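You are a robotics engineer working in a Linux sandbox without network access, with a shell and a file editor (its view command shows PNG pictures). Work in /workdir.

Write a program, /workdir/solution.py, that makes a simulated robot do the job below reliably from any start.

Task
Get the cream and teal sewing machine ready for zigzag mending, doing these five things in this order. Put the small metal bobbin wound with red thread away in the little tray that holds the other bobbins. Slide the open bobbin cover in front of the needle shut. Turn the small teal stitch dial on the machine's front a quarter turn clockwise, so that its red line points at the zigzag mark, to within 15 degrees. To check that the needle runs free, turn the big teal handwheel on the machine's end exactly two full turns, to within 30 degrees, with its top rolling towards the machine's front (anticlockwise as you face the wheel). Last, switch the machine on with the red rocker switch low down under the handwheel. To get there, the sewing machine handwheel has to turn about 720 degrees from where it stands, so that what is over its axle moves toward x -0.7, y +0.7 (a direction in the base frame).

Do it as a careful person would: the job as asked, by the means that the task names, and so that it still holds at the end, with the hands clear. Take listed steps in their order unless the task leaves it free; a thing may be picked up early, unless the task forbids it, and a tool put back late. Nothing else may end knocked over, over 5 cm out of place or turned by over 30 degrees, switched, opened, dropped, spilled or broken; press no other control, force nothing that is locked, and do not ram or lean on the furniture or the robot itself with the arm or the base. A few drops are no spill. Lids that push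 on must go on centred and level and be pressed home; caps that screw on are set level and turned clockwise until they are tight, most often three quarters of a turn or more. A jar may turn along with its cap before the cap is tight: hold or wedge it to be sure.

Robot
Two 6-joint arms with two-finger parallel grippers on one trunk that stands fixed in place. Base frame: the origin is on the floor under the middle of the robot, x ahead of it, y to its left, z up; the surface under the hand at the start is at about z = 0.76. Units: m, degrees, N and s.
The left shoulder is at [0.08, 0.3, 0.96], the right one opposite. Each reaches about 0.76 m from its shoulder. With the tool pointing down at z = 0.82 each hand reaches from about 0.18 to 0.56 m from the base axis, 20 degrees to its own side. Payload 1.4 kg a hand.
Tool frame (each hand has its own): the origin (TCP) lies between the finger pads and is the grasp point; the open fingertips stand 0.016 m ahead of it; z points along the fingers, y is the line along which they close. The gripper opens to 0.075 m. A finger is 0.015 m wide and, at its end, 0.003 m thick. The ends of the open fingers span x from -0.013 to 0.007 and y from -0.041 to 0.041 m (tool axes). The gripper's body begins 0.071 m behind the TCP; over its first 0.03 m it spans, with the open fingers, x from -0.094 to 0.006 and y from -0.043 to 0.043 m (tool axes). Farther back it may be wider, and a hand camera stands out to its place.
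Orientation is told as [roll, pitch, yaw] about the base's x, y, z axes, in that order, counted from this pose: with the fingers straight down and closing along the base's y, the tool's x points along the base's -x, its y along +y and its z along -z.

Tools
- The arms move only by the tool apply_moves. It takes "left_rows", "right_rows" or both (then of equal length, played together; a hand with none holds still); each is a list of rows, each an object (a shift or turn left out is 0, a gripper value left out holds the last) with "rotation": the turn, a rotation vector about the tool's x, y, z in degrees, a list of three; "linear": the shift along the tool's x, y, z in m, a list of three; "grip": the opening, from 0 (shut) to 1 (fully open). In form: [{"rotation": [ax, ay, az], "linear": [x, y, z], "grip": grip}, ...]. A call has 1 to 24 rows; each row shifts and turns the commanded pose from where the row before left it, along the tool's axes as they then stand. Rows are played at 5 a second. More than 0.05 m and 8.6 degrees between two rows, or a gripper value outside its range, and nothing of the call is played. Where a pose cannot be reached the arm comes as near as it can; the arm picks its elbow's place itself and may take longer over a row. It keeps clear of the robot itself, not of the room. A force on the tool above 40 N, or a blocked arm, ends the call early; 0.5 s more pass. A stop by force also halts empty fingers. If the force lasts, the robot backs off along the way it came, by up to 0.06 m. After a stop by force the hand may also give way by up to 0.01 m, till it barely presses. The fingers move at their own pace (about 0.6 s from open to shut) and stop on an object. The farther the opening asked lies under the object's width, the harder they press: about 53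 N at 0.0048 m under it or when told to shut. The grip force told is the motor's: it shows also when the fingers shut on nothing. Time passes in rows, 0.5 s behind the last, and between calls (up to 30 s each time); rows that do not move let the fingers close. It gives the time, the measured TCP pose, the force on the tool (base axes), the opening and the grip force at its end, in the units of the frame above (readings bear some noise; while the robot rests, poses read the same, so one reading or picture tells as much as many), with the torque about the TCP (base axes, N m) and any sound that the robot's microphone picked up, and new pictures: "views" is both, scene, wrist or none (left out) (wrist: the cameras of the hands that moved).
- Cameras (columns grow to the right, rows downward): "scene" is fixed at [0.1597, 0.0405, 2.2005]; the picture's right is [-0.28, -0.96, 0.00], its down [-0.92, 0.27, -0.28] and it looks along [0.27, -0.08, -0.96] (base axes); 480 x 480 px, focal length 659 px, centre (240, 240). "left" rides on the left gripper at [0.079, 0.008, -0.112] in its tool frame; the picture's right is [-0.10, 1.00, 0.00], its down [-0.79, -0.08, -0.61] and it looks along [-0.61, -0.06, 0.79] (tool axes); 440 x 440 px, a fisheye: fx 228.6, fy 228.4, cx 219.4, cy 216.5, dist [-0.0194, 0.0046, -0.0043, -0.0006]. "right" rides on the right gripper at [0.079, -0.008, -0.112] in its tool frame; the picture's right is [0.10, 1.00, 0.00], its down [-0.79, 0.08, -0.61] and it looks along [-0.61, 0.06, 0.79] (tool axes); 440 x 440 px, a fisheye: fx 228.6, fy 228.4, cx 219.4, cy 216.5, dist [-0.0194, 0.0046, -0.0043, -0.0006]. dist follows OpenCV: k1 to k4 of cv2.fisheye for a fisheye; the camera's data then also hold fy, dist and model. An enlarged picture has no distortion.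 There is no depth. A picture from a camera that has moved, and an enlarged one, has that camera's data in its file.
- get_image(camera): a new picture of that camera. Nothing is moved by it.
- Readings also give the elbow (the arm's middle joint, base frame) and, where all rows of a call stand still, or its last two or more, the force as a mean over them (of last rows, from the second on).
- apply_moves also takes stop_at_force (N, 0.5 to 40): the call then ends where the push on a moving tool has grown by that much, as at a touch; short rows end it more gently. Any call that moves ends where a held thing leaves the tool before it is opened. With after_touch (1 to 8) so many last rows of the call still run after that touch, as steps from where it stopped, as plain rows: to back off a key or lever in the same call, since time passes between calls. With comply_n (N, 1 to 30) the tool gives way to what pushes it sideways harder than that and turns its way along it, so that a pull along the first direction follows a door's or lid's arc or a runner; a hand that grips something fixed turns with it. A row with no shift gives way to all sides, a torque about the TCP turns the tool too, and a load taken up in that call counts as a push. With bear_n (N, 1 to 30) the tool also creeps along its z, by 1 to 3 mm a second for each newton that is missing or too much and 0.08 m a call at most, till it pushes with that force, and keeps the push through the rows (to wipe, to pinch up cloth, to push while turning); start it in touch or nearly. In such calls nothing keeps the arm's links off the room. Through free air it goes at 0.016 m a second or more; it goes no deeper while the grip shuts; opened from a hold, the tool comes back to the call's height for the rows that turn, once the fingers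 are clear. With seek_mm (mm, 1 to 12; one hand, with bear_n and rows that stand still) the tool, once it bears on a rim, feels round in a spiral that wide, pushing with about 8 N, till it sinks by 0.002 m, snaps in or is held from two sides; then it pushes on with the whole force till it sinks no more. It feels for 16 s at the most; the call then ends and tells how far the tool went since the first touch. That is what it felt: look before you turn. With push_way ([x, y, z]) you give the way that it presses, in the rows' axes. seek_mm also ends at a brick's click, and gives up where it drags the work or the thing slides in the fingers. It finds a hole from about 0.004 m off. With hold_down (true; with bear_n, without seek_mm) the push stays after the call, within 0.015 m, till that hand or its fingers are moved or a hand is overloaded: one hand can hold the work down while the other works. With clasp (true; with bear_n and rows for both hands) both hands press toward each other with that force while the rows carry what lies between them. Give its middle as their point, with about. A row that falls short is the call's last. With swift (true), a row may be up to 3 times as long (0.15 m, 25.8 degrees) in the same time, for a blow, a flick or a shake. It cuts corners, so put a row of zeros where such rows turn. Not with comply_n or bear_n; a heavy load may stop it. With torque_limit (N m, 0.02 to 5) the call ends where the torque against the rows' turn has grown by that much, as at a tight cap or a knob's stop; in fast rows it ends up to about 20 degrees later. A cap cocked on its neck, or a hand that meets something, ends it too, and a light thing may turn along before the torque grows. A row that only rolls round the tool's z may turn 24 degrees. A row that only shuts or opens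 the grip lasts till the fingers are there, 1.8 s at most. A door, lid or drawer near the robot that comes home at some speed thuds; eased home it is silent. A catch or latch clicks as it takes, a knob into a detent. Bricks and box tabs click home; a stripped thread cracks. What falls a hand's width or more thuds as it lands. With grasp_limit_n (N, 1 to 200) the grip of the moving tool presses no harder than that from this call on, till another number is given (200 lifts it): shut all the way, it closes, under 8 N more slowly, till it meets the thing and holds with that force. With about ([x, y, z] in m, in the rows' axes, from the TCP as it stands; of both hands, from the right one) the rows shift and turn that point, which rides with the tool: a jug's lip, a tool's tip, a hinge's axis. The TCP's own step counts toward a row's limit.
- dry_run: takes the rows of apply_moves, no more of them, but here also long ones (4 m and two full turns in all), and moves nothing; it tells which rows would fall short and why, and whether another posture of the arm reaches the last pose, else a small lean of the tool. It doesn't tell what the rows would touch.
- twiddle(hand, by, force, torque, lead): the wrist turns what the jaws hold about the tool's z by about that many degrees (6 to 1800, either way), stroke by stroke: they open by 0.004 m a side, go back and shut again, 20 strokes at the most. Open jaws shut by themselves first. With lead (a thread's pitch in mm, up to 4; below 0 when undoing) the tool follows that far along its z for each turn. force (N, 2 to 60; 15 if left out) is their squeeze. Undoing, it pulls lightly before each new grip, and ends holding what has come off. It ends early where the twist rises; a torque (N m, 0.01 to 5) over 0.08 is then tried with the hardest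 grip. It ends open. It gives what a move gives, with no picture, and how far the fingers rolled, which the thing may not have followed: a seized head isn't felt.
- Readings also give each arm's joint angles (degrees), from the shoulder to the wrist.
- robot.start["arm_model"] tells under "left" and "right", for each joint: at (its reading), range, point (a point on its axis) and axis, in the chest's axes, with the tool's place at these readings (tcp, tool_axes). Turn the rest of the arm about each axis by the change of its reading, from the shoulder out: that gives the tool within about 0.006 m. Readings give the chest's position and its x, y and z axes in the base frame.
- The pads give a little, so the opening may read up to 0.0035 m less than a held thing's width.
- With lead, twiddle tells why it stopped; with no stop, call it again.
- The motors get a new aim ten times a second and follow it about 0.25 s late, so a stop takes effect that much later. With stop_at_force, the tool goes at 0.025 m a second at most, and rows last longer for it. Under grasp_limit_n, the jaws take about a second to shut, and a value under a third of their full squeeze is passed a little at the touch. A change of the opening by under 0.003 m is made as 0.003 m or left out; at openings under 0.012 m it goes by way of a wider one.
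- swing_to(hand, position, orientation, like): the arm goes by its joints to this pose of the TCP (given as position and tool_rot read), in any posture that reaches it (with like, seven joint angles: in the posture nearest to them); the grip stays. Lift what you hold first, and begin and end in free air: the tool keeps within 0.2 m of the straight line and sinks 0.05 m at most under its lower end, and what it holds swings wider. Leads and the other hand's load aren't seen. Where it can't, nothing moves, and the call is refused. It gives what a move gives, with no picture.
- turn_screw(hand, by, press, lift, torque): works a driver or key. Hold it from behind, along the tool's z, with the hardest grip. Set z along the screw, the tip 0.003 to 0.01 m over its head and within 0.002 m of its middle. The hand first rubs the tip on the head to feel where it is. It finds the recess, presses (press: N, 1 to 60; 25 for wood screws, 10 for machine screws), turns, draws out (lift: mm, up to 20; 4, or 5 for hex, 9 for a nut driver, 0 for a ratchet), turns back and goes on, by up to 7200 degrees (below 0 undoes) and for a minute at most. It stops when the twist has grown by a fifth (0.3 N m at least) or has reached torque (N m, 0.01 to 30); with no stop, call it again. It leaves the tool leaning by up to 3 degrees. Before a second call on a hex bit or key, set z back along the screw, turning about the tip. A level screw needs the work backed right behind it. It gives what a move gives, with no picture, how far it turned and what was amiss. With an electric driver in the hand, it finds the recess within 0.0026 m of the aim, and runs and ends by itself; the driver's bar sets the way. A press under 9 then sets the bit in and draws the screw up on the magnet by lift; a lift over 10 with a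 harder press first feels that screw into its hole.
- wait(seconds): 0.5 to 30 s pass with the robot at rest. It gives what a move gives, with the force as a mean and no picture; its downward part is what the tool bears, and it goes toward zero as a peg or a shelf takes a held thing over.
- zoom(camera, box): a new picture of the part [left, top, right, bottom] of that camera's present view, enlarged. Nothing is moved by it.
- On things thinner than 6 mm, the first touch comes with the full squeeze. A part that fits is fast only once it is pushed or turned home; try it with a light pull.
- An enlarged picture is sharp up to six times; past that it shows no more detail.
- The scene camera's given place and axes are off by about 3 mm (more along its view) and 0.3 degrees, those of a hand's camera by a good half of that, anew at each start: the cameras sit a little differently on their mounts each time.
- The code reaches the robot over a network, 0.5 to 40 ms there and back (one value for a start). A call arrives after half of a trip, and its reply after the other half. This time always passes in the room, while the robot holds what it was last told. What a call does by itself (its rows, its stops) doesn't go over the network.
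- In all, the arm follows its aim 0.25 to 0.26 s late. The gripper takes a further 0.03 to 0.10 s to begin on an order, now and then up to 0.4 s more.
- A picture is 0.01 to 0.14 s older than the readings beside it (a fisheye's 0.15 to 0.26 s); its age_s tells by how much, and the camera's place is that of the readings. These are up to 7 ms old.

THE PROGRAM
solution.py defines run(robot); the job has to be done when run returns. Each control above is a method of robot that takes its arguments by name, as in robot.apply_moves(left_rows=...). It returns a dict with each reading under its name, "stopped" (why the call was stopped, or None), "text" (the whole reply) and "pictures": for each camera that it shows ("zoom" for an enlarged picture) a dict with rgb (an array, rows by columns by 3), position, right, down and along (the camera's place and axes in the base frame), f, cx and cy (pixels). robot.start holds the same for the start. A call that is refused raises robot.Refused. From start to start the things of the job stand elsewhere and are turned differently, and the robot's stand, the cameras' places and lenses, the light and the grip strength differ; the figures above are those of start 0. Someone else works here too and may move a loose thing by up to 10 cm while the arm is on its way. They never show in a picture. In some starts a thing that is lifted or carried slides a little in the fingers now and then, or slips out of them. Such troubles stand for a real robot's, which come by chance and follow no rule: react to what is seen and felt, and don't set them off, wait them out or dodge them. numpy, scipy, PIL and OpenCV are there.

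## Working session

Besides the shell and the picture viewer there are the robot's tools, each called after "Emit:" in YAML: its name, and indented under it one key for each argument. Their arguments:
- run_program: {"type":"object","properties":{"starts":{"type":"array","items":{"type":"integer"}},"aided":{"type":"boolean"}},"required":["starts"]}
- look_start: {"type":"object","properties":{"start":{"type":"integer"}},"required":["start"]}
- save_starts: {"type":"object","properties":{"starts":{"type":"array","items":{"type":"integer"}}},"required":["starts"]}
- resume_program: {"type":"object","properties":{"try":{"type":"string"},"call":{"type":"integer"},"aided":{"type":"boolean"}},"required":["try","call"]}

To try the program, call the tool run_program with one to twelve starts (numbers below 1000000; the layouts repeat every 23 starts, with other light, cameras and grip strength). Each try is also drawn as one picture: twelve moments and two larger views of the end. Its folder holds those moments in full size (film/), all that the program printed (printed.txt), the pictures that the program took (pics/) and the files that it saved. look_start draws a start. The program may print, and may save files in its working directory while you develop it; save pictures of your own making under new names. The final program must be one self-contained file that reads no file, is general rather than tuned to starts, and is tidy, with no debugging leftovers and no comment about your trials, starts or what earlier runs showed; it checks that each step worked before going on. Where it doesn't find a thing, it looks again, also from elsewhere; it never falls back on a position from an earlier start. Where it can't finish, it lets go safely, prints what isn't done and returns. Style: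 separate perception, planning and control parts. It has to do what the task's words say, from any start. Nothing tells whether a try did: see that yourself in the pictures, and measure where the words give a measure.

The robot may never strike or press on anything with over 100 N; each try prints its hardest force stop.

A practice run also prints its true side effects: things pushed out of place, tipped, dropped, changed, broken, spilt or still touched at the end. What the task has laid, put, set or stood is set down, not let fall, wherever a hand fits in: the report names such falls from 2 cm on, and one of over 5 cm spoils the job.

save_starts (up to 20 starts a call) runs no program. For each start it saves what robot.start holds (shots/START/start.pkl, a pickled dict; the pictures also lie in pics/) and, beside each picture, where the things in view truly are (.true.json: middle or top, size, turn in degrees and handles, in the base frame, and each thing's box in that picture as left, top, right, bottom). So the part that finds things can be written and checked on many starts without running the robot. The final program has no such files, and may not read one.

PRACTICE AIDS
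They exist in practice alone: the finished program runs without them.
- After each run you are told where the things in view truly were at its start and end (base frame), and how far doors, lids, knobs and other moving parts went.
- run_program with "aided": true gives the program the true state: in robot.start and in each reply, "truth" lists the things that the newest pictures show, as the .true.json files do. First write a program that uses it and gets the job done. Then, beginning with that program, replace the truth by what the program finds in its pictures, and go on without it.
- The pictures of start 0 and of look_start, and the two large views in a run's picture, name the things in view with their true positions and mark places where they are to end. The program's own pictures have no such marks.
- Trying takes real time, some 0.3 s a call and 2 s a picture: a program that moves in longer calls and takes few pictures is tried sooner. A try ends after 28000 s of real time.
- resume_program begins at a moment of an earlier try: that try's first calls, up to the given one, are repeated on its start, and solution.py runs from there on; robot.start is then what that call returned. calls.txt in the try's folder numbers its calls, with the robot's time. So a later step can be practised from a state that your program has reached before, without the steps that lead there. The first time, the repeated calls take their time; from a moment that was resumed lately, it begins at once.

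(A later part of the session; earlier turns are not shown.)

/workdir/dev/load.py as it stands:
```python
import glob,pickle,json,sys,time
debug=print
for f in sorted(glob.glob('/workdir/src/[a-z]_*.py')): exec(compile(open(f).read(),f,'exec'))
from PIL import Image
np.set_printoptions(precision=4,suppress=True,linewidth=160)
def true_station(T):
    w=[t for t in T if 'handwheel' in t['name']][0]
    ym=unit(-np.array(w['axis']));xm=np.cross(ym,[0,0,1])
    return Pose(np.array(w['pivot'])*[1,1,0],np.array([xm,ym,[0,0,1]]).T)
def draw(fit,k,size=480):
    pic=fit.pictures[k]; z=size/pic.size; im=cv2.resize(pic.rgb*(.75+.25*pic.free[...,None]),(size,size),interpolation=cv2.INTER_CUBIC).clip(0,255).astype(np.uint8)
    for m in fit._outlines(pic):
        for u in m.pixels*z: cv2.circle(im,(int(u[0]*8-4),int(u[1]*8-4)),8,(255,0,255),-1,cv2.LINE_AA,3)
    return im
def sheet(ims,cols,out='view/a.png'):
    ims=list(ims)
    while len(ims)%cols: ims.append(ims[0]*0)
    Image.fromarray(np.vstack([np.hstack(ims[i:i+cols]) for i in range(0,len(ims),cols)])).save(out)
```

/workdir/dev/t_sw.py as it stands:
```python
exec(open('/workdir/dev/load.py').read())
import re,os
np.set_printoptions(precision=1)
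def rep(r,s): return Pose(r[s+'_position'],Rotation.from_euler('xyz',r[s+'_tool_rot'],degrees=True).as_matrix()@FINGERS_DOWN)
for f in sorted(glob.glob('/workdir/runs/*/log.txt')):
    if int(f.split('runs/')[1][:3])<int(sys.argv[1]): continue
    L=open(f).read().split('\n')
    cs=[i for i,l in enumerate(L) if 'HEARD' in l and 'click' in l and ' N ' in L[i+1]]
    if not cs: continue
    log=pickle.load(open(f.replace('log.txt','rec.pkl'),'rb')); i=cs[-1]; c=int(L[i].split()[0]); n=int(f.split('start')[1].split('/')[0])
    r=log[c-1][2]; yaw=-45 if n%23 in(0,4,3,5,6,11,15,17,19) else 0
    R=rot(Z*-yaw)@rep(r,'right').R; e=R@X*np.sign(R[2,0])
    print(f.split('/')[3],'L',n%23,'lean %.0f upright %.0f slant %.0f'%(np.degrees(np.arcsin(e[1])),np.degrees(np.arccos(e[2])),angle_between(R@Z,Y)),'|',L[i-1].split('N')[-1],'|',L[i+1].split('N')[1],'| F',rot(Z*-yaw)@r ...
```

```bash
cd /workdir; cat src/d_planning.py
```

```text
# --------------------------------------------------------------------------------------
# Planning
# --------------------------------------------------------------------------------------

JOINT_LOW = vec(-148, -88, 16, -88, 2, -118)
JOINT_HIGH = vec(173, 118, 175, 88, 178, 118)
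LEVEL_TOOL = np.array([Z * -1, Y, X]).T
TIP = vec(0, 0, 0.016)
FULL_GAP = 0.075
STAND_OFF = 0.04
CAMERA, SIGHT_LINE = vec(0.079, 0, -0.112), unit((-0.31, 0, 0.95))
CAMERA_BALL = (0.088, 0, -0.125, 0.022)

# Boxes to keep out of, in the machine frame.
OBSTACLES = {
    **MACHINE_BOXES,
    "desk": ((-0.47, -0.9, 0.0), (0.3, 1.0, DESK)),
    "small things": ((-0.47, -0.05, DESK), (-0.09, 0.7, DESK + 0.017)),
    "wall": ((0.17, -1.0, 0.0), (0.6, 1.2, 2.0)),
    "spools": ((-0.29, -0.3, DESK), (-0.21, -0.05, 0.814)),
    "pin cushion": ((-0.21, -0.3, DESK), (-0.02, -0.16, 0.803)),
    "clothes": ((-0.025, -0.4, DESK), (0.2, -0.088, 0.847)),
    "far end": ((-0.14, 0.44, DESK), (0.2, 0.7, 0.87)),
}


def aimed(azimuth, dip, roll=0.0):
    """Tool axes with the fingers pointing to an azimuth and dipped below the level."""
    return rot(Z * azimuth) @ rot(Y * dip) @ LEVEL_TOOL @ rot(Z * roll)


def line(start, end, step=0.01, turn=3.0):
    """Poses on the straight way from one pose to another, without the first."""
    twist = start.twist_to(end)
    count = max(1, math.ceil(max(norm(twist[:3]) / step, norm(twist[3:]) / turn)))
    return [start.nudged(twist * k / count) for k in range(1, count + 1)]


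def joint_line(start, end, step=4.0, least=1):
    count = max(least, math.ceil(np.abs(end - start).max() / step))
    return [start + (end - start) * k / count for k in range(1, count + 1)]


def joint_margin(q):
    """Degrees left to the nearest end of a joint's range."""
    return float(min((q - JOINT_LOW).min(), (JOINT_HIGH - q).min()))


class Chain:
    """The kinematics of one arm in the base frame; `sign` is 1 on the right, -1 on the left."""
    SHOULDER, UPPER, FORE, LINK = 0.02, 0.264, vec(0.245, 0, 0.06), 0.074
    HAND = vec(0.044, 0, 0.1663)

    def __init__(self, sign):
        self.sign, self.root = sign, vec(0.06, -0.3 * sign, 0.96)

    def links(self, q):
        """The elbow's and both wrist joints' places, and the tool's pose."""
        R = rot(Z * self.sign * q[0])
        place, places = self.root + R @ X * self.SHOULDER, []
        for turn, link in zip(q[1:4] - (90, 0, 0), (X * self.UPPER, self.FORE, X * self.LINK)):
            R = R @ rot(Y * turn)
            place = place + R @ link
            places.append(place)
        R = R @ rot(Z * self.sign * (90 - q[4])) @ rot(X * self.sign * q[5]) @ LEVEL_TOOL
        return places, Pose(place + R @ self.HAND, R)

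    def pose(self, q):
        return self.links(q)[1]

    def joints(self, pose):
        """The joint angles, elbow up, that give a pose; beyond the reach, a straight elbow."""
        wrist = pose(-self.HAND) - self.root
        heading = math.degrees(math.atan2(wrist[1], wrist[0]))
        R = rot(Z * -heading) @ pose.R @ LEVEL_TOOL.T
        pitch, yaw = math.atan2(-R[2, 0], R[0, 0]), math.asin(np.clip(R[1, 0], -1, 1))
        roll = math.atan2(-R[1, 2], R[1, 1])
        out = math.hypot(*wrist[:2]) - self.SHOULDER - self.LINK * math.cos(pitch)
        up = wrist[2] + self.LINK * math.sin(pitch)
        fore = norm(self.FORE)
        cosine = (out ** 2 + up ** 2 - self.UPPER ** 2 - fore ** 2) / (2 * self.UPPER * fore)
        cosine = np.clip(cosine, -1, 1)
        bend = math.acos(cosine)
        rise = math.atan2(up, out) + math.atan2(fore * math.sin(bend), self.UPPER + fore * cosine)
        elbow = bend + math.atan2(self.FORE[2], self.FORE[0])
        rise, elbow, pitch, yaw, roll = np.degrees([rise, elbow, pitch, yaw, roll])
        return vec(self.sign * heading, 90 - rise, elbow, wrap(pitch + rise - elbow),
                   90 - self.sign * yaw, self.sign * roll)

    def jacobian(self, q):
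        """The tool's twist for a degree of each joint."""
        here = self.pose(q)
        return np.array([here.twist_to(self.pose(q + 0.01 * e)) for e in np.eye(6)]).T / 0.01


def hand_balls(gap, tips):
    """Balls (x, y, z, radius) that cover the hand, with or without its fingertips."""
    half = gap / 2
    balls = [CAMERA_BALL, (0.045, 0, -0.14, 0.015), (-0.044, 0, -0.125, 0.037)]
    for side in (-1, 1):
        balls += [(x, side * 0.038, z, 0.005) for x in (-0.09, -0.044, 0.002)
                  for z in (-0.07, -0.1)]
        balls += [(x, side * (half + 0.008), z, 0.008) for x, z in
                  ((-0.084, -0.056), (-0.06, -0.04), (-0.04, -0.025), (0, -0.03), (0, -0.055))]
        if tips:
            balls += [(x, side * (half + 0.001), z, 0.002) for x, z in
                      ((-0.005, 0.014), (0.005, 0.014), (-0.021, 0.0), (0.005, -0.008))]
    return np.array(balls)


class ArmModel:
    """An arm among the obstacles. Its poses are true ones in the machine frame.

    `station` is the machine's pose in the base frame, and `error` the twist from the hand's
    pose as read to its true one.
    """

    def __init__(self, sign):
        self.chain, self.station, self.error = Chain(sign), Pose(), np.zeros(6)

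    def true_pose(self, read):
        return (self.station.inverse @ read).nudged(self.error)

    def pose(self, q):
        return self.true_pose(self.chain.pose(q))

    def joints(self, pose):
        return self.chain.joints(self.station @ pose.nudged(-self.error))

    def clearance(self, q, gap=FULL_GAP, tips=True, but=None):
        boxes = np.array([box for name, box in OBSTACLES.items() if name != but])
        (elbow, outer, wrist), tool = self.chain.links(q)
        balls = hand_balls(gap, tips)
        arm = [elbow + (outer - elbow) * share for share in (0, 0.25, 0.5, 0.75, 1)] + [wrist]
        centres = np.vstack([self.true_pose(tool)(balls[:, :3]), self.station.inverse(arm)])
        distances = box_distance(centres[:, None], boxes[:, 0], boxes[:, 1]).min(axis=1)
        return float(np.min(distances - np.r_[balls[:, 3], [0.04] * len(arm)]))

    def strain(self, poses, space, **hand):
        """What it costs to work near the joints' ends or nearer than `space` to anything."""
        postures = [self.joints(pose) for pose in poses]
        margin = min(map(joint_margin, postures))
        if margin < 4:
            return np.inf
        least = min(self.clearance(q, **hand) for q in postures)
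        if least < 0.2 * space:
            return np.inf
        elbow = min(q[2] for q in postures) - JOINT_LOW[2]
        return 60 * (max(0, 1 - margin / 15) ** 2 + max(0, 1 - elbow / 40) ** 2
                     + 2 * max(0, 1 - least / space) ** 2)

    def path(self, start, goal, gap, margin=0.035):
        """Postures from one to another, by a detour if the direct way comes near anything."""
        def detours(q):
            tool = self.pose(q)
            shifts = (0.06 * Z, -0.06 * tool.R @ Z, 0.12 * Z - 0.06 * tool.R @ Z,
                      0.08 * Z - 0.12 * X, 0.2 * Z - 0.1 * X)
            options = [self.joints(tool.shifted(shift)) for shift in shifts]
            return [[]] + [[option] for option in options if joint_margin(option) > 2]

        def length(stops):
            return np.abs(np.diff(stops, axis=0)).max(axis=1).sum()

        ends = [(self.pose(q)(TIP), self.clearance(q, gap)) for q in (start, goal)]

        def shortfall(q):
            """How far the clearance falls under the margin, or what the ends leave of it."""
            tip = self.pose(q)(TIP)
            needed = min(margin, *(free + 0.25 * norm(tip - end) for end, free in ends))
            return needed - self.clearance(q, gap)

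        routes = [[start, *up, *down, goal] for up in detours(start) for down in detours(goal)]
        best = (0.4 * margin, None)
        for stops in sorted(routes, key=length):
            path = sum((joint_line(a, b) for a, b in zip(stops, stops[1:])), [])
            worst = max(map(shortfall, path))
            if worst < 0.004:
                return path
            best = min(best, (worst, path), key=lambda option: option[0])
        return best[1]


def ranked(options, cost):
    """The options of finite cost, the cheapest first."""
    costs = [cost(option) for option in options]
    return [options[k] for k in np.argsort(costs) if np.isfinite(costs[k])]


def distinct(poses, apart, most=4):
    """The first poses that are turned well apart from each other."""
    kept = []
    for pose in poses:
        if len(kept) < most and all(norm(other.twist_to(pose)[3:]) > apart for other in kept):
            kept.append(pose)
    return kept


def angle_between(a, b):
    return math.degrees(math.acos(np.clip(unit(a) @ unit(b), -1, 1)))


def viewpoints(arm, joints, focus, facing, distance=0.2):
    """Hand poses from which the camera sees a point from about one side, the best first."""
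    def cost(pose):
        slant = angle_between(-facing, pose.R @ SIGHT_LINE)
        way = np.abs(arm.joints(pose) - joints).max()
        return np.inf if slant > 55 else slant + 0.1 * way + arm.strain([pose], 0.05)

    turns = itertools.product(range(-60, 91, 15), range(-15, 91, 15), range(-90, 91, 45))
    views = [Pose(focus - R @ (CAMERA + distance * SIGHT_LINE), R)
             for R in itertools.starmap(aimed, turns)]
    return distinct(ranked(views, cost), 28)


def push_approach(pose, way):
    """The poses that lead up to a push: where to look from, and where the run-up begins."""
    return pose.shifted(0.03 * Z - STAND_OFF * way), pose.shifted(-0.022 * way)


def touching(point, R, way):
    """The tool pose with the fingertips before a point, and their leading corner level with it.

    Of two corners that are about equally far ahead, the lower one counts as leading.
    """
    corner = R @ X * 0.006 * np.clip(5 * (way - 0.3 * Z) @ R @ X, -1, 1)
    return Pose(point - R @ TIP - way * (way @ corner) - Z * corner[2], R)


def pushing_poses(arm, point, way, travel, but=None, leeway=0.0):
    """Poses for pushing at a point, or `leeway` beside it if that is easier; the best first."""
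    def cost(pose):
        slant, aside = angle_between(way, pose.R @ Z), abs(across @ (pose(TIP) - point))
        if slant > 66:
            return np.inf
        stages = [*push_approach(pose, way), pose, pose.shifted(way * (travel + 0.004))]
        return slant + 500 * aside + arm.strain(stages, 0.025, gap=0, tips=False, but=but)

    heading, across = round(math.degrees(math.atan2(way[1], way[0]))), np.cross(Z, way)
    turns = itertools.product(range(heading - 65, heading + 66, 5), range(0, 51, 5),
                              range(-105, 106, 15))
    poses = [touching(point + across * shift, R, way) for R in itertools.starmap(aimed, turns)
             for shift in {-leeway, 0.0, leeway}]
    return distinct(ranked(poses, cost), 15)


def pinch_at(foot, R):
    """The tool pose that has a small thing between the pads, the fingertips just off its floor."""
    lowest = min((R @ (TIP + X * x))[2] for x in (-0.006, 0.006))
    return Pose(vec(*(foot - R @ Z * 0.01)[:2], foot[2] + 0.002 - lowest), R)


def pinching_axes(arm, foot, goal, tray, gap):
    """Tool axes for carrying the bobbin upright from its foot to a goal, the best first."""
    tips = [TIP + (x, side * (gap / 2 + 0.004), 0) for x in (-0.01, 0.008) for side in (-1, 1)]

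    def cost(pose):
        stages = [pinch_at(place + Z * up, pose.R) for place in (foot, goal) for up in (0, 0.06)]
        beyond = np.abs(tray.inverse(stages[0](tips)))[:, :2] - TRAY_HALF
        cameras = tray.inverse([stage(CAMERA_BALL[:3]) for stage in stages])
        headroom = box_distance(cameras, (*-TRAY_HALF, 0), (*TRAY_HALF, DESK + 0.017)).min()
        cramped = (max(0, 1 - beyond.max(axis=1).min() / 0.008)
                   + 2 * max(0, 1 - (headroom - CAMERA_BALL[3]) / 0.015))
        return (0.5 * angle_between(pose.R @ Z, -Z) + 40 * cramped
                + arm.strain(stages, 0.025, gap=gap, tips=False, but="small things"))

    turns = itertools.product(range(-120, 151, 10), range(40, 91, 5))
    poses = ranked([Pose(R=R) for R in itertools.starmap(aimed, turns)], cost)
    return [pose.R for pose in distinct(poses, 15)]


@dataclass(eq=False)
class KnobGrip:
    """A pinch across a knob, and the angles between which it can turn.

    The fingers are tilted off the knob's axis, and their tips end `bite` beyond it.
    """
    knob: Knob
    tilt: float
    bite: float
    first: float = 0.0
    last: float = 0.0

    def pose(self, angle, off=0.0):
        """The hand's pose at an angle, drawn off the knob by some way along its axis."""
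        inward, pad = self.knob.inward, TIP - (0.002, 0, self.bite)
        R = np.array([-Z, np.cross(Z, inward), inward]).T @ rot(Y * -self.tilt)
        ahead = max(inward @ R @ (TIP + X * x - pad) for x in (-0.006, 0.006))
        centre = self.knob.face + inward * (self.knob.height - 0.005 - ahead - off)
        return self.turned(Pose(centre - R @ pad, R), angle)

    def turned(self, pose, angle):
        return pose.turned_about(self.knob.face, self.knob.axis * angle)


def knob_grips(arm, knob, wanted=100):
    """Ways to pinch a knob with their costs; long strokes, a square, deep hold and ease cost least."""
    options, angles = [], np.arange(-200, 201, 5)
    for tilt, (bite, risk) in itertools.product(range(-30, 71, 10), ((0.012, 0), (0.005, 15))):
        grip = KnobGrip(knob, tilt, bite)
        costs = [arm.strain([grip.pose(angle), grip.pose(angle, STAND_OFF)], 0.02,
                            tips=False, but=knob.name) for angle in angles]
        for first, last in itertools.combinations(range(len(angles)), 2):
            span, worst = angles[last] - angles[first], max(costs[first:last + 1])
            if 20 <= span <= wanted and worst < 60:
                options.append((0.3 * abs(tilt) + risk + 0.4 * worst - span,
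                                replace(grip, first=angles[first], last=angles[last])))
    best = {}
    for cost, grip in sorted(options, key=lambda option: option[0]):
        best.setdefault((grip.tilt, grip.bite), (cost, grip))
    return list(best.values())
```

```bash
cd /workdir; cat src/e_control.py
```

```text
# --------------------------------------------------------------------------------------
# Control
# --------------------------------------------------------------------------------------

FINGERS_DOWN = np.diag([-1.0, 1.0, -1.0])
JOINT_LAG = vec(0.15, 0.6, 0.45, 0.4, 0.18, 0.28)  # degrees by which friction holds joints back
JOINT_STIFFNESS = vec(80, 80, 80, 15, 15, 15)  # N m for a radian
LINK_GIVE = 0.1  # the links' give, which the readings don't show, as a share of the joints'
MOST_PUSH = 30.0
LOST = (0.01,) * 3 + (3.5,) * 3  # how far the hand may be from its reading before a sighting


class Trouble(Exception):
    """A step can't go on as planned."""


class NoWay(Trouble):
    """An arm can't get to a pose, and hasn't moved."""


class Stopped(Trouble):
    """The robot ended a move early."""


class Rig:
    """The robot and its latest readings."""

    def __init__(self, robot):
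        self.robot, self.reading, self.clicks = robot, robot.start, 0
        self.gains = {name: colour_gains(data) for name, data in robot.start["pictures"].items()}
        self.arms = [Arm(self, "left", -1), Arm(self, "right", 1)]

    def call(self, control, **arguments):
        try:
            return getattr(self.robot, control)(**arguments)
        except self.robot.Refused as refusal:
            raise Trouble(f"the robot refused {control}: {refusal}") from refusal

    def move(self, control, **arguments):
        self.reading = self.call(control, **arguments)
        self.clicks += "click" in str(self.reading.get("heard"))
        return self.reading["stopped"]

    def arms_by(self, point):
        """The arms, the one nearer to a point first."""
        return sorted(self.arms, key=lambda arm: norm(arm.chain.root - arm.model.station(point)))

    def make_way_for(self, arm):
        for other in self.arms:
            if other is not arm:
                other.park()

    def picture(self, camera, carrier=None, box=None):
        if box is None:
            data, grain = self.call("get_image", camera=camera)["pictures"][camera], 1.0
        else:
            data, grain = self.call("zoom", camera=camera, box=box)["pictures"]["zoom"], 1.5
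        return Picture(data, self.gains[camera], carrier, grain)


class Arm:
    """One arm with its hand and camera. Poses are true ones in the machine frame."""

    def __init__(self, rig, name, sign):
        self.rig, self.name, self.model = rig, name, ArmModel(sign)
        self.chain, self.aim = self.model.chain, self.joints
        self.rest = self.chain.joints(Pose((0.3, -0.38 * sign, 1.04), aimed(0, 60)))
        self.sighted, self.view = None, []
        self.lens = Picture(rig.reading["pictures"][name], carrier=self.reported)
        self.mount_error = mount_error(self.lens, self.gap)

    def read(self, what):
        return self.rig.reading[f"{self.name}_{what}"]

    @property
    def reported(self):
        turn = Rotation.from_euler("xyz", self.read("tool_rot"), degrees=True).as_matrix()
        return Pose(self.read("position"), turn @ FINGERS_DOWN)

    @property
    def joints(self):
        return np.delete(np.array(self.read("joint angles"), float), 2)

    @property
    def gap(self):
        return self.read("finger_gap")

    @property
    def pose(self):
        return self.model.true_pose(self.reported)

    @property
    def tip(self):
        return self.pose(TIP)

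    def posture(self, pose, within=0.015):
        """The joint readings at which the hand has this pose."""
        q = np.clip(self.model.joints(pose), JOINT_LOW + 1, JOINT_HIGH - 1)
        if norm(self.model.pose(q).p - pose.p) > within:
            raise NoWay(f"the {self.name} arm doesn't reach that far")
        return q

    def play(self, aims, grip=None, rest=1, **options):
        """Commands joint angles, a row each."""
        rows, poses = [], [self.chain.pose(q) for q in [self.aim, *aims]]
        for start, end in zip(poses, poses[1:]):
            steps = [start] + line(start, end, 0.045, 8.0)
            for step in (a.inverse @ b for a, b in zip(steps, steps[1:])):
                rows.append({"linear": step.p.tolist(), "rotation": rotvec(step.R).tolist()})
        rows += [{"linear": [0, 0, 0]} for _ in range(rest)]
        if grip is not None:
            rows[0]["grip"] = float(np.clip(grip / FULL_GAP, 0, 1))
        for k in range(0, len(rows), 24):
            options[f"{self.name}_rows"] = rows[k:k + 24]
            reason = self.rig.move("apply_moves", **options)
            if reason:
                self.aim = self.joints
                raise Stopped(reason)
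        self.aim = [self.aim, *aims][-1]

    def follow(self, path, grip=None):
        """Runs through postures, each joint's command leading by what its friction takes."""
        aims, last = [], self.joints
        lead = np.clip(self.aim - last, -JOINT_LAG, JOINT_LAG)
        for q in path:
            lead = np.clip(lead + 5 * (q - last), -JOINT_LAG, JOINT_LAG)
            aims.append(q + lead)
            last = q
        self.play(aims, grip)

    def trace(self, poses):
        self.follow([self.posture(pose) for pose in poses])

    def ease(self, aim):
        """Changes the command slowly enough for the arm not to swing."""
        self.play(joint_line(self.aim, aim, 0.8, least=3))

    def settle(self, pose, tolerance=0.0012, tries=4):
        """Takes up what the joints still lack of a pose."""
        target = self.posture(pose)
        for _ in range(tries):
            if norm(self.tip - pose(TIP)) < tolerance:
                break
            lack, lead = target - self.joints, self.aim - self.joints
            way = np.sign(lack)
            aim = target + way * np.clip(way * lead, 0.7 * JOINT_LAG, 3 * JOINT_LAG + 1)
            self.ease(np.where(np.abs(lack) > 0.07, aim, self.aim))

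    def step_to(self, pose):
        """Shifts each joint's command by what the joint lacks of a pose nearby."""
        self.ease(self.aim + self.posture(pose) - self.joints)

    def creep(self, pose):
        """Moves along a line in short steps, each making up for what the last one lacked."""
        for stage in line(self.pose, pose, 0.012):
            self.step_to(stage)
            debug('  C', ((self.tip - stage(TIP)) * 1e3).round(1), self.joints[2].round())

    def glide(self, pose, step=0.01, tolerance=0.0012):
        """Moves the hand along a straight line through free air."""
        self.trace(line(self.pose, pose, step))
        self.settle(pose, tolerance)

    def travel(self, pose, gap=None):
        """Moves the hand to a pose, round whatever is in the way, and sets the gap as it leaves."""
        path = self.model.path(self.joints, self.posture(pose, 0.04),
                               self.gap if gap is None else gap)
        if path is None:
            raise NoWay(f"no free way for the {self.name} arm")
        self.follow(path, gap)
        slack = 2 * JOINT_LAG + 0.5
        self.aim = np.clip(self.aim, self.joints - slack, self.joints + slack)

    def park(self):
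        if np.abs(self.joints - self.rest).max() > 10:
            self.travel(self.model.pose(self.rest))

    def grip(self, gap, **options):
        with contextlib.suppress(Stopped):
            self.play([], gap, **options)

    def look(self, focus, half=75):
        """Comes to rest, then takes the camera's whole view and an enlarged one round a point."""
        self.rig.move("wait", seconds=0.8)
        boxes = None, self.lens.box_round(self.pose, focus, half)
        self.view = [self.rig.picture(self.name, self.reported, box) for box in boxes]
        for picture in self.view:
            picture.mount = self.mount_error @ picture.mount
            picture.hide_hand(self.gap)
        return self.view

    @property
    def carrier(self):
        """The hand as believed, the less surely the farther it went since it last sighted."""
        way = np.inf if self.sighted is None else np.abs(self.joints - self.sighted).max()
        return Thing([], self.pose, tuple(np.multiply(LOST, min(1.0, 0.2 + way / 80))))

    def learn(self, fit):
        """Takes the hand's true pose from a fit."""
        read = self.model.station.inverse @ self.reported
        self.model.error = read.twist_to(fit.pose(fit.carrier))
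        self.sighted = self.joints

    def sight(self, focus, names=(), things=(), half=75):
        """Looks at the machine and corrects the hand's pose; None if the parts aren't found."""
        fit = Fit(self.look(focus, half), self.carrier, [make_machine(), *things])
        doubt = min(1.0, max(body.slack[0] for body in fit.bodies) / LOST[0])
        fit.search(round(30 * doubt) + 4)
        debug('  V', names, fit.sees(*names), fit.support(), round(doubt, 2), fit.state.round(1))
        if not fit.sees(*names):
            return None
        self.learn(fit)
        return fit

    def tour(self, focus, facing, distance=0.2, gap=None):
        """Yields at one viewpoint after another, leaving out those that it can't get to."""
        for pose in viewpoints(self.model, self.joints, focus, facing, distance):
            with contextlib.suppress(NoWay):
                self.travel(pose, gap)
                yield pose

    def inspect(self, focus, facing, measure, what):
        """Looks from one place after another until a measurement comes of it."""
        for _ in self.tour(focus, facing):
            result = measure()
            if result is not None:
                return result
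        raise Trouble(f"can't make out {what}")

    def find_bearings(self):
        """Makes the first sighting from where much of the machine is in view."""
        if self.sighted is None:
            focus = vec(-0.06, np.clip(self.pose.p[1], 0.06, 0.3), 0.9)
            self.inspect(focus, unit((-1, 0, 0.5)), lambda: self.sight(focus, ["head", "dial"]),
                         "the machine")

    def line_up(self, pose, focus, names, things=()):
        """Gets close to a pose by sight, looking again after any larger correction."""
        for _ in range(3):
            if not self.sight(focus, names, things):
                raise Trouble(f"lost sight of the {names[0]}")
            miss = norm(self.tip - pose(TIP))
            self.glide(pose, tolerance=0.004)
            if miss < 0.012:
                return
        raise Trouble(f"can't line up with the {names[0]}")

    def press(self, pose, force, lead, pace):
        """Aims the joints past a pose so that the fingertips exert a force; gives their place."""
        q, force = self.posture(pose), self.model.station.R @ force
        jacobian = self.chain.jacobian(q)
        torques = (np.degrees(jacobian[:3].T @ force)
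                   + jacobian[3:].T @ np.cross(self.chain.pose(q).R @ TIP, force))
        bend = np.degrees(torques / JOINT_STIFFNESS)
        self.play(joint_line(self.aim, q + lead + (1 + LINK_GIVE) * bend, pace), rest=2)
        return self.tip - self.model.pose(q + LINK_GIVE * bend)(TIP) + self.model.pose(q)(TIP)

    def run_up(self, pose, way):
        """Nears a pose in steps, so that each joint's lead settles to what its friction takes."""
        self.trace([pose.shifted(way * (way @ (self.tip - pose(TIP)) + 0.003))])
        for along in np.linspace(way @ (self.tip - pose(TIP)), -0.003, 6)[1:]:
            self.step_to(pose.shifted(way * along))
            debug('  R', ((self.tip - pose(TIP)) * 1e3).round(1), (self.aim - self.joints).round(1))

    def slide_in(self, pose, way, depth):
        """Covers the last `depth` to a pose without forcing; tells whether it got there."""
        self.run_up(pose.shifted(-way * depth), way)
        lead = self.aim - self.joints
        self.play([self.posture(step) + lead for step in line(self.pose, pose, 0.004)])
        debug('  S', ((self.tip - pose(TIP)) * 1e3).round(1))
        return way @ (pose(TIP) - self.tip) < 0.007

    def push(self, pose, way, travel, surplus):
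        """Pushes along a way, harder while it sticks, up to a click or `surplus` N at its end."""
        force, limit, clicks = 0.0, MOST_PUSH, self.rig.clicks
        self.run_up(pose, way)
        gone, lead = way @ (self.tip - pose(TIP)), self.aim - self.joints
        for _ in range(60):
            before, step = gone, 0.004 if 0 < gone < travel - 0.01 else 0.002
            target = pose.shifted(way * (gone + step))
            gone = way @ (self.press(target, way * force, lead, 0.3 + 0.025 * force) - pose(TIP))
            debug('  N', round(force,1), ((self.tip - pose(TIP)) * 1e3).round(1), round(gone * 1e3, 1), self.joints[2])
            if self.rig.clicks > clicks or force >= limit or gone > travel + 0.008:
                break
            if gone > 0.7 * travel:
                limit = min(limit, 1.25 * force + surplus)
            stuck = np.clip(1 - (gone - before) / step, -1, 1)
            force = np.clip(force + stuck * (1.2 + 0.025 * force ** 2), 0.0, limit)
        self.press(pose.shifted(way * (gone - 0.008)), way * 0.0, 0.0, 1.0)
```

```bash
cd /workdir; cat src/a_geometry.py src/b_models.py; cat dev/mk.sh dev/x10.py dev/t_reach.py dev/ed.py
```

```text
"""Gets the sewing machine ready for zigzag mending.

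Parts: geometry and models, perception, planning, control, and the job itself.
Units are metres and degrees. The machine frame lies on the floor under the root of
the handwheel: x points from the machine's front to its back, y to the needle end.
"""
import contextlib
import copy
import itertools
import math
from dataclasses import dataclass, field, replace

import cv2
import numpy as np
from scipy.spatial.transform import Rotation

# --------------------------------------------------------------------------------------
# Geometry
# --------------------------------------------------------------------------------------

X, Y, Z = np.eye(3)


def vec(*values):
    return np.array(values, float)


def norm(v):
    return float(np.linalg.norm(v))


def unit(v):
    return np.asarray(v, float) / norm(v)


def rot(rotvec):
    """The matrix of a rotation vector."""
    return cv2.Rodrigues(np.radians(np.asarray(rotvec, float)))[0]


def rotvec(matrix):
    return Rotation.from_matrix(matrix).as_rotvec(degrees=True)


def wrap(angle, period=360.0):
    return (angle + period / 2) % period - period / 2


class Pose:
    """A place and an orientation; `a @ b` chains two, `a(points)` maps points."""

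    def __init__(self, p=(0, 0, 0), R=None):
        self.p = np.asarray(p, float)
        self.R = np.eye(3) if R is None else R

    def __matmul__(self, other):
        return Pose(self.R @ other.p + self.p, self.R @ other.R)

    def __call__(self, points):
        return np.asarray(points, float) @ self.R.T + self.p

    @property
    def inverse(self):
        return Pose(-self.R.T @ self.p, self.R.T)

    @property
    def yaw(self):
        return math.degrees(math.atan2(self.R[1, 0], self.R[0, 0]))

    def shifted(self, shift):
        return Pose(self.p + shift, self.R)

    def nudged(self, twist):
        """Shifted by twist[:3] and turned about its own origin by twist[3:], in outer axes."""
        return Pose(self.p + twist[:3], rot(twist[3:]) @ self.R)

    def twist_to(self, other):
        return np.r_[other.p - self.p, rotvec(other.R @ self.R.T)]

    def turned_about(self, point, turn):
        R = rot(turn)
        return Pose(point + R @ (self.p - point), R @ self.R)


def flat_pose(x, y, yaw):
    return Pose((x, y, 0), rot(Z * yaw))


def rounded_box(low, high, radius=0.0):
    """Points whose convex hull is a box with rounded edges."""
    low, high = np.asarray(low, float) + radius, np.asarray(high, float) - radius
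    octant = [unit(d) for d in itertools.product(range(3), repeat=3) if max(d) == 2]
    points = []
    for upper in itertools.product((False, True), repeat=3):
        corner, signs = np.where(upper, high, low), np.where(upper, 1, -1)
        points += [corner + radius * signs * d for d in octant] if radius else [corner]
    return np.array(points)


def turned_shape(centre, axis, profile, sides=32):
    """Points on a body of revolution; the profile lists (distance along the axis, radius)."""
    u = X if abs(axis[0]) < 0.5 else Y
    angles = np.arange(sides)[:, None] * 2 * np.pi / sides
    ring = np.cos(angles) * u + np.sin(angles) * np.cross(axis, u)
    return np.vstack([np.asarray(centre) + along * axis + r * ring for along, r in profile])


def box_distance(points, low, high):
    """Signed distance of points from a box, negative inside."""
    out = np.maximum(np.asarray(low) - points, points - np.asarray(high))
    return np.linalg.norm(np.maximum(out, 0), axis=-1) + np.minimum(out.max(axis=-1), 0)

# --------------------------------------------------------------------------------------
# Models of the things of the job
# --------------------------------------------------------------------------------------

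DESK = 0.76
WOOD = vec(1.25, 1.0, 0.73)


def tint(rgb):
    """Green against red: teal is well above 0, cream near 0, wood below, red far below."""
    return (rgb[..., 1] - rgb[..., 0]) / (rgb[..., 1] + rgb[..., 0] + 10)


def darkness(rgb):
    return -np.log(np.maximum(rgb.max(axis=-1), 0) + 8)


def blueness(rgb):
    """Blue against red: cream is a little below 0, wood well below."""
    return (rgb[..., 2] - rgb[..., 0]) / (rgb[..., 2] + rgb[..., 0] + 10)


@dataclass(eq=False)
class Part:
    """A convex shape whose outline, within `zone`, shows as a step of `contrast` in a cue."""
    name: str
    points: np.ndarray
    contrast: float
    inside: tuple = (-np.inf, np.inf)
    landmark: bool = False
    cue: object = tint
    zone: tuple = ((-np.inf,) * 3, (np.inf,) * 3)


@dataclass(eq=False)
class Thing:
    """A rigid body; `slack` is how unsure its pose is along and about x, y and z."""
    parts: list
    pose: Pose = field(default_factory=Pose)
    slack: tuple = (0,) * 6
    blockers: tuple = ()


@dataclass(eq=False)
class Knob:
    """A round teal control that is to be turned about `axis`; its face bears a radial mark."""
    name: str
    face: np.ndarray
    inward: np.ndarray
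    axis: np.ndarray
    height: float
    width: float
    mark_radii: tuple


TEAL, RED = (0.06, 1.0), (-1.0, -0.25)

WHEEL = Knob("wheel", vec(0, -0.022, 1.0), Y, -Y, 0.022, 0.071, (0.021, 0.029))
DIAL = Knob("dial", vec(-0.0897, 0.057, 0.96), X, X, 0.019, 0.037, (0.008, 0.014))
SWITCH_TOP = vec(-0.0203, -0.009, 0.817)
DISPLAY = vec(-0.0712, 0.032, 0.8742), vec(-0.0711, 0.082, 0.8962)
TAB_SHUT = vec(-0.1105, 0.34, 0.834)
COVER_TRAVEL = 0.042
TRAY_HALF = vec(0.075, 0.045)
TRAY_INNER_HALF = vec(0.070, 0.040)
TRAY_FLOOR, TRAY_RIM = DESK + 0.004, DESK + 0.012
BOBBIN_RADIUS, BOBBIN_HEIGHT = 0.0106, 0.0115

MACHINE_BOXES = {
    "bed": ((-0.096, 0.0, DESK), (0.095, 0.42, 0.84)),
    "pillar": ((-0.071, 0.0, 0.83), (0.071, 0.116, 1.052)),
    "arm": ((-0.056, 0.1, 0.97), (0.059, 0.305, 1.052)),
    "head": ((-0.061, 0.296, 0.91), (0.059, 0.39, 1.052)),
    "top": ((-0.068, 0.098, 1.0), (0.036, 0.33, 1.072)),
    "wheel": ((-0.033, -0.022, 0.967), (0.033, 0.0, 1.033)),
    "dial": ((-0.09, 0.039, 0.942), (-0.07, 0.075, 0.978)),
    "cover": ((-0.152, 0.318, 0.828), (-0.09, 0.362, 0.842)),
}


def make_machine():
    wheel = turned_shape((0, 0, 1.0), Y, [(-0.0012, 0.0354), (-0.0186, 0.0354), (-0.0222, 0.0318)])
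    dial = turned_shape((0, 0.057, 0.96), X,
                        [(-0.0705, 0.0186), (-0.0883, 0.0186), (-0.0896, 0.0173)])
    ring = turned_shape((0.014, 0.1193, 0), Z, [(1.0503, 0.0202), (1.0705, 0.0202)])
    button = turned_shape((0, 0.338, 0.95), X, [(-0.056, 0.0085), (-0.0615, 0.0085)])
    head = rounded_box((-0.0563, 0.2956, 0.9106), (0.059, 0.3815, 1.0519), 0.0199)
    slider = rounded_box((-0.0677, 0.2263, 1.0036), (-0.055, 0.2377, 1.0184), 0.0015)
    plate = rounded_box((-0.047, 0.2997, 0.8393), (0.042, 0.3803, 0.8394))
    bed = rounded_box((-0.0957, 0.0, 0.7667), (0.094, 0.42, 0.8405), 0.0072)
    rocker = Pose((-0.0205, -0.004, 0.8054), rot(7 * X))(
        rounded_box((-0.0085, -0.0036, -0.0156), (0.0085, 0.0, 0.0156), 0.0015))
    rocker = np.vstack([rocker, rocker * (1, 0, 1) + (0, -0.001, 0.0005)])
    parts = [Part("wheel", wheel, 0.17, TEAL, True, zone=((-1, -1, 0), (1, -0.003, 2))),
             Part("dial", dial, 0.17, TEAL, True),
             Part("head", head, 0.17, TEAL, True), Part("ring", ring, 0.17, TEAL),
             Part("slider", slider, 0.17), Part("button", button, -0.25),
             Part("display", rounded_box(*DISPLAY), 0.06), Part("plate", plate, 0.2, cue=darkness),
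             Part("bed", bed, 0.15, (-0.2, 0.1), cue=blueness),
             Part("switch", rocker, -0.4, RED, True)]
    insets = {"bed": 0.008, "pillar": 0.004, "arm": 0.004, "head": 0.018}
    return Thing(parts, blockers=tuple((np.add(MACHINE_BOXES[name][0], inset),
                                        np.subtract(MACHINE_BOXES[name][1], inset))
                                       for name, inset in insets.items()))


def make_cover(opening, slack):
    tab = rounded_box(TAB_SHUT + (0, -0.015, -0.006), TAB_SHUT + (0.013, 0.015, 0.006), 0.002)
    return Thing([Part("tab", tab, 0.17, TEAL, True)], Pose(-X * opening), (slack, 0, 0, 0, 0, 0))


def make_tray(pose, slack):
    corner, points = 0.0081, []
    for z, inset in ((TRAY_RIM, 0.0019), (TRAY_RIM - 0.0019, 0), (DESK + 0.0005, 0.0016)):
        for signs in itertools.product((-1, 1), repeat=2):
            for a in np.linspace(0, np.pi / 2, 5):
                edge = TRAY_HALF + 0.0002 - corner + (corner - inset) * vec(np.cos(a), np.sin(a))
                points.append([*(edge * signs), z])
    return Thing([Part("tray", np.array(points), 0.18, (-0.22, 0.15), True, blueness)], pose,
                 (slack, slack, 0, 0, 0, 500 * slack))


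def make_bobbin(pose):
    """The red bobbin; its pose is that of its middle, with z along its axle."""
    top, under = BOBBIN_HEIGHT / 2, BOBBIN_HEIGHT / 2 - 0.0012

    def disc(radius, *heights):
        return turned_shape((0, 0, 0), Z, [(height, radius) for height in heights], 16)

    return Thing([Part("flange", disc(BOBBIN_RADIUS, under, top), 0.1, (-0.22, 0.1)),
                  Part("thread", disc(0.0098, -under, under), -0.3, RED),
                  Part("hole", disc(0.003, top), -0.25)], pose, (0.004, 0.004, 0.0007, 0, 0, 10))


def make_fingers(gap):
    """The ends of both fingers, in tool axes."""
    profile = [(0.0041, 0.016, 0.0025), (0.0067, 0.0134, 0.0025), (-0.0058, 0.016, 0.0025),
               (0.0044, -0.014, 0.0094), (-0.031, -0.014, 0.0094)]
    shapes = [np.array([(x, side * (gap / 2 + y), z) for x, z, thickness in profile
                        for y in (0.0003, thickness)]) for side in (-1, 1)]
    zone = ((-0.02, -0.1, -0.004), (0.1, 0.1, 0.1))
    return Thing([Part("finger", shape, 0.5, cue=darkness, zone=zone) for shape in shapes])


def hand_hulls(gap):
    """Convex shapes that together cover the hand, in tool axes."""
    profile = [(-0.009, 0.0165, 0.004), (0.007, 0.0165, 0.004),
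               (0.007, -0.06, 0.022), (-0.08, -0.06, 0.022)]
    fingers = [np.array([(x, side * (gap / 2 + y), z) for x, z, thickness in profile
                         for y in (0, thickness)]) for side in (-1, 1)]
    half = max(0.043, gap / 2 + 0.024)
    return fingers + [rounded_box((-0.094, -half, -0.095), (0.008, half, -0.06)),
                      rounded_box((-0.075, -0.032, -0.2), (-0.012, 0.032, -0.09))]


#!/bin/bash
# mk.sh experiment.py -> solution.py ; with no arguments: the final file, without debug lines
cd /workdir
if [ $# = 0 ]; then cat src/[a-z]_*.py | grep -v -E "^\s*debug\(|# DEBUG$" > solution.py
else (cat src/[a-z]_*.py; echo; echo "debug = print"; cat "$@") > solution.py; fi
python -c "import ast;ast.parse(open('solution.py').read())"

def _tinit(self,*a):
    import traceback
    Exception.__init__(self,*a); debug('RAISED',a[0][:30],'>'.join(f.name for f in traceback.extract_stack()[-8:-1]))
Trouble.__init__=_tinit
def run(robot):
    rig=Rig(robot); station=find_machine(rig)
    for arm in rig.arms: arm.model.station=station
    rig.arms[1].park(); rig.arms[0].find_bearings(); carry_out(ShutCover(rig))
    rig.arms[0].park(); rig.arms[1].find_bearings(); carry_out(SwitchOn(rig))
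    for arm in rig.arms: arm.park()
"feasibility of each step against radial hand error"
exec(open('/workdir/dev/load.py').read())
np.set_printoptions(precision=1)
def model(sign,st,point,radial,turn=(0,0,0)):
    arm=ArmModel(sign); arm.station=flat_pose(*st); d=point-arm.station.inverse(arm.chain.root); d[2]=0
    arm.error=np.r_[unit(d)*radial,turn]; return arm
def ang(R):
    d=R@Z; az=np.degrees(np.arctan2(d[1],d[0])); dip=np.degrees(np.arcsin(-d[2])); return round(az),round(dip),round(rotvec(aimed(az,dip).T@R)[2])
what=sys.argv[1]
if what=='cover':
  for st in [(0.651,-0.156,-45),(0.58,-0.226,-45),(0.77,-0.05,0),(0.62,0,0)]:
    for radial in ((0.01,0,-0.012,-0.018,-0.024,-0.03) if st[0]==0.651 else (0,)):
        arm=model(-1,st,TAB_SHUT,radial); t=time.time(); p=TAB_SHUT-X*0.042
        o=pushing_poses(arm,p,X,0.042,'cover',0.011)
        print(st,radial,'%.0fs'%(time.time()-t),[(ang(q.R),round((q(TIP)-p)[1]*1e3),round((q(TIP)-p)[2]*1e3),round(arm.joints(q.shifted(X*0.042))[2])) for q in o[:3]])
if what=='switch':
  for st in [(0.77,-0.05,0),(0.72,0,0),(0.651,-0.156,-45)]:
    for radial in ((0.01,0,-0.012,-0.018,-0.024,-0.03) if st[0]==0.77 else (0,)):
        arm=model(1,st,SWITCH_TOP,radial); o=pushing_poses(arm,SWITCH_TOP,Y,0)
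        print(st,radial,[(ang(q.R),round(angle_between(q.R@Z,Y)),round((q(TIP)-SWITCH_TOP)[2]*1e3,1),round(arm.joints(q)[2])) for q in o[:3]])
if what=='wheel':
  for st in [(0.77,-0.05,0),(0.72,0,0),(0.72,-0.1,0),(0.67,0.05,0)]:
    for radial in (0.01,0,-0.012,-0.018,-0.024,-0.03):
        arm=model(1,st,WHEEL.face,radial); t=time.time(); o=knob_grips(arm,WHEEL)
        print(st,radial,'%.0fs'%(time.time()-t),[(round(c),g.bite,g.tilt,int(g.first),int(g.last)) for c,g in o[:4]])
B,C,D,E,F=['/workdir/src/'+n for n in('b_models.py','c_perception.py','d_planning.py','e_control.py','f_job.py')]; A='/workdir/src/a_geometry.py'
def sub(path, old, new):
    s=open(path).read(); assert s.count(old)==1, (path, s.count(old), old); open(path,'w').write(s.replace(old,new))
def span(path, first, last, new):
    s=open(path).read(); a=s.index(first); b=s.index(last,a) if last else len(s); open(path,'w').write(s[:a]+new+s[b:])
```

```bash
cd /workdir; for s in 2322 685 31; do echo == $s; grep -E " N |cover|HEARD|done" runs/029_start$s/log.txt | awk '{printf "%s | ", $0} /done/{print ""}' | sed 's/  */ /g' | cut -c1-1500; done; python dev/t_sw.py 29; python dev/t_reach.py cover
```

```text
== 2322
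 12 cover 40.5 (89, np.float64(0.9270833333333334)) | 29 N 0.0 [-0.9 0.5 -0.7] -0.9 129.3 | 30 N 0.5 [ 0.1 0.5 -0.5] 0.0 129.1 | 31 N 1.1 [ 4.1 0.5 -0.4] 3.9 128.1 | 32 N 1.2 [ 6. 0.4 -0.7] 5.8 127.6 | 33 N 1.8 [ 9.1 0.4 -0.6] 8.7 126.8 | 34 N 2.1 [12.7 0.3 -0.2] 12.3 126.0 | 35 N 2.3 [15.2 0.4 -0.3] 14.7 125.3 | 36 N 2.8 [17.8 0.5 -0.7] 17.2 124.6 | 37 N 3.3 [20.9 0.3 -0.2] 20.2 123.8 | 38 N 3.7 [25.1 0.4 -0.4] 24.4 122.7 | 39 N 3.7 [29. 0.2 -0.3] 28.3 121.6 | 40 N 3.7 [32.6 0.5 -0.2] 31.9 120.7 | 41 N 3.8 [34.4 0.6 -0.2] 33.6 120.2 | 42 N 4.0 [36.2 0.6 -0.1] 35.4 119.7 | 43 N 4.2 [38.6 0.8 -0. ] 37.8 119.1 | 44 N 3.9 [40.3 0.7 -0.2] 39.5 118.7 | 45 N 4.1 [41.6 0.7 -0.2] 40.8 118.3 | 46 N 4.7 [42. 0.6 -0.3] 41.1 118.2 | 47 N 6.2 [42.2 0.5 -0.2] 41.0 118.2 | 48 N 6.6 [42.3 0.5 -0.1] 41.0 118.2 | 55 cover -1.5 (68, np.float64(0.8395061728395061)) | 55 done slide the bobbin cover shut 90.6 | 
 78 N 0.0 [ 0.4 -2. 0.5] -2.0 69.3 | 79 N 0.5 [-0.1 -0. 0.3] -0.3 69.3 | 80 N 0.7 [0. 0.3 0.2] -0.1 69.3 | 81 N 1.7 [-0.2 1.1 -0.5] 0.0 69.2 | 82 N 2.9 [-0.2 2.2 -0.3] 0.4 69.2 | 83 N 4.1 [-0. 3.2 -0.7] 0.6 69.1 | 84 N 5.5 [-0.3 4.2 -0.8] 0.6 69.2 | 85 N 7.4 [-0.7 5.6 -0.4] 0.9 69.0 | 86 N 9.7 [-0.7 7.3 0. ] 1.1 68.6 | 87 HEARD 87 click | 87 N 12.9 [-1.1 11.7 1.2] 3.4 68.3 | 99 done switch the machine on 158.0 | 
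== 685
 12 cover 40.5 (85, np.float64(0.8854166666666666)) | 30 N 0.0 [-3.3 0.9 0.4] -3.3 119.2 | 31 N 0.9 [-2.9 0.9 0.7] -3.1 119.1 | 32 N 2.0 [-2.7 0.7 0.8] -3.1 119.0 | 33 N 3.2 [-1.9 0.6 0.7] -2.5 118.8 | 34 N 4.3 [-1.6 0.6 0.9] -2.4 118.7 | 35 N 5.8 [0.8 0.2 1.1] -0.2 118.1 | 36 N 5.7 [2.5 0.1 1. ] 1.5 117.6 | 37 N 6.0 [6.3 0.2 1. ] 5.3 116.6 | 38 N 6.1 [10.6 0.3 1.3] 9.5 115.4 | 39 N 5.9 [13.7 0.3 1.3] 12.7 114.5 | 40 N 6.4 [17.2 0.4 1.4] 16.1 113.6 | 41 N 6.7 [20.6 0.3 1.2] 19.4 112.6 | 42 N 7.1 [23.1 0.6 1.5] 21.9 111.9 | 43 N 8.1 [27.5 -0.1 1.7] 26.2 110.7 | 44 N 7.8 [31.4 0.5 1.4] 30.1 109.6 | 45 N 7.9 [35.4 -0.1 1.8] 34.1 108.4 | 46 N 7.9 [37.9 0. 1.7] 36.6 107.7 | 47 HEARD 47 thud | 47 N 7.2 [38.8 0.4 1.6] 37.7 107.3 | 48 N 8.3 [39.8 0.5 1.7] 38.5 107.1 | 49 N 10.1 [40.2 0.4 1.7] 38.5 107.0 | 50 N 11.0 [40.4 0.4 1.7] 38.6 106.9 | 57 cover -1.5 (69, np.float64(0.8414634146341463)) | 57 done slide the bobbin cover shut 91.7 | 
 81 N 0.0 [ 0.8 -1.8 -0.2] -1.8 43.8 | 82 N 0.1 [ 0.7 -1.3 -0.2] -1.4 43.8 | 83 N 1.1 [ 0.3 -0.6 -0.4] -1.4 43.9 | 84 N 2.3 [ 0.5 0.4 -0.8] -1.3 43.7 | 85 N 3.6 [-0. 1.2 -2.3] -1.5 43.9 | 86 N 5.1 [ 0. 2.3 -2.3] -1.6 43.7 | 87 HEARD 87 click | 87 N 7.0 [-1.5 5.7 -1.5] 0.4 43.7 | 99 done switch the machine on 154.8 | 
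== 31
 12 cover 41.0 (88, np.float64(0.9166666666666666)) | 29 N 0.0 [-1.1 -0.6 1.9] -1.1 128.9 | 30 N 0.5 [-0.5 -1.1 1.9] -0.6 128.8 | 31 N 1.4 [ 1.1 -0.9 2. ] 0.9 128.5 | 32 N 1.7 [ 4.9 -1.1 1.9] 4.6 127.5 | 33 N 1.8 [ 7.9 -1. 2.1] 7.6 127.1 | 34 N 2.1 [10.8 -0.9 1.8] 10.4 126.5 | 35 N 2.5 [13.6 -0.9 2.2] 13.1 125.7 | 36 N 2.9 [16. -0.9 2.1] 15.4 125.1 | 37 N 3.5 [18.7 -0.9 2.1] 18.0 124.8 | 38 N 4.1 [23. -0.8 2.2] 22.2 123.8 | 39 N 4.0 [26.7 -0.9 1.8] 26.0 123.0 | 40 N 4.1 [29.9 -1. 1.9] 29.1 122.3 | 41 N 4.4 [34.1 -1. 1.8] 33.3 121.3 | 42 N 4.4 [36.4 -1. 1.9] 35.6 120.7 | 43 N 4.1 [38.9 -1. 1.8] 38.2 120.2 | 44 N 3.7 [40.4 -1.1 1.9] 39.7 119.9 | 45 N 4.0 [41.4 -1. 1.9] 40.7 119.5 | 46 N 4.8 [41.7 -1. 1.9] 40.8 119.5 | 47 N 6.5 [41.9 -1.2 2.2] 40.7 119.4 | 48 N 6.6 [41.9 -1.1 1.9] 40.7 119.4 | 56 cover -1.6 (66, np.float64(0.8048780487804879)) | 56 done slide the bobbin cover shut 90.2 | 
 80 N 0.0 [-1. -0.9 -1. ] -0.9 81.8 | 81 N 0.7 [-0.4 -0.5 -1.4] -0.9 81.8 | 82 N 1.9 [-0.2 -0. -1.5] -1.1 81.9 | 83 N 3.2 [-0.3 0.5 -1.5] -1.3 81.9 | 84 N 4.6 [-0.6 1.2 -1.7] -1.4 82.2 | 85 N 6.3 [-0.3 2.2 -1.8] -1.4 81.9 | 86 N 8.5 [-0.8 3.1 -1.6] -1.8 81.8 | 87 HEARD 87 click | 87 N 11.5 [-1.4 6.4 -0.9] -0.1 81.5 | 99 done switch the machine on 156.3 | 
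029_start2322 L 22 lean -3 upright 32 slant 50 |  9.7 [-0.7  7.3  0. ] 1.1 68.6 |  12.9 [-1.1 11.7  1.2] 3.4 68.3 | F [ -7.8 -11.2   1.3]
029_start31 L 8 lean -6 upright 41 slant 50 |  8.5 [-0.8  3.1 -1.6] -1.8 81.8 |  11.5 [-1.4  6.4 -0.9] -0.1 81.5 | F [-6.7 -9.4  1.8]
029_start685 L 18 lean -3 upright 26 slant 58 |  5.1 [ 0.   2.3 -2.3] -1.6 43.7 |  7.0 [-1.5  5.7 -1.5] 0.4 43.7 | F [-2.3 -6.   1.2]
029_start870 L 19 lean -3 upright 39 slant 50 |  11.8 [-3.2  3.3 -2. ] -1.7 104.4 |  16.4 [-4.9  6.   0.8] -1.0 104.4 | F [  0.2 -11.3   0.4]
(0.651, -0.156, -45) 0.01 4s [((5, 5, 75), 0, 0, 47), ((5, 10, 90), 0, 0, 48), ((20, 10, 75), 0, -2, 55)]
(0.651, -0.156, -45) 0 4s [((5, 5, 75), -11, 0, 44), ((10, 10, 90), 0, 0, 44), ((20, 10, 75), 0, -2, 48)]
(0.651, -0.156, -45) -0.012 3s [((15, 10, 90), -11, 0, 42), ((15, 5, 75), -11, -2, 42), ((20, 15, 60), -11, -3, 37)]
(0.651, -0.156, -45) -0.018 3s [((15, 10, 90), -11, 0, 36), ((20, 10, 75), -11, -2, 37), ((40, 5, -75), -11, 2, 37)]
(0.651, -0.156, -45) -0.024 2s [((20, 10, 90), -11, 0, 31), ((45, 10, -90), -11, 0, 33), ((45, 5, -75), -11, 2, 33)]
(0.651, -0.156, -45) -0.03 2s []
(0.58, -0.226, -45) 0 6s [((0, 5, 75), 0, 0, 72), ((0, 5, 90), 0, 0, 71), ((5, 5, -75), 0, 1, 51)]
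(0.77, -0.05, 0) 0 9s [((5, 10, 75), 0, 0, 110), ((0, 15, 60), 0, 0, 111), ((0, 15, 90), 0, 0, 111)]
(0.62, 0, 0) 0 8s [((-5, 20, -60), 0, -1, 145), ((-10, 20, -45), 0, -3, 143), ((0, 25, -30), 0, -3, 144)]
```

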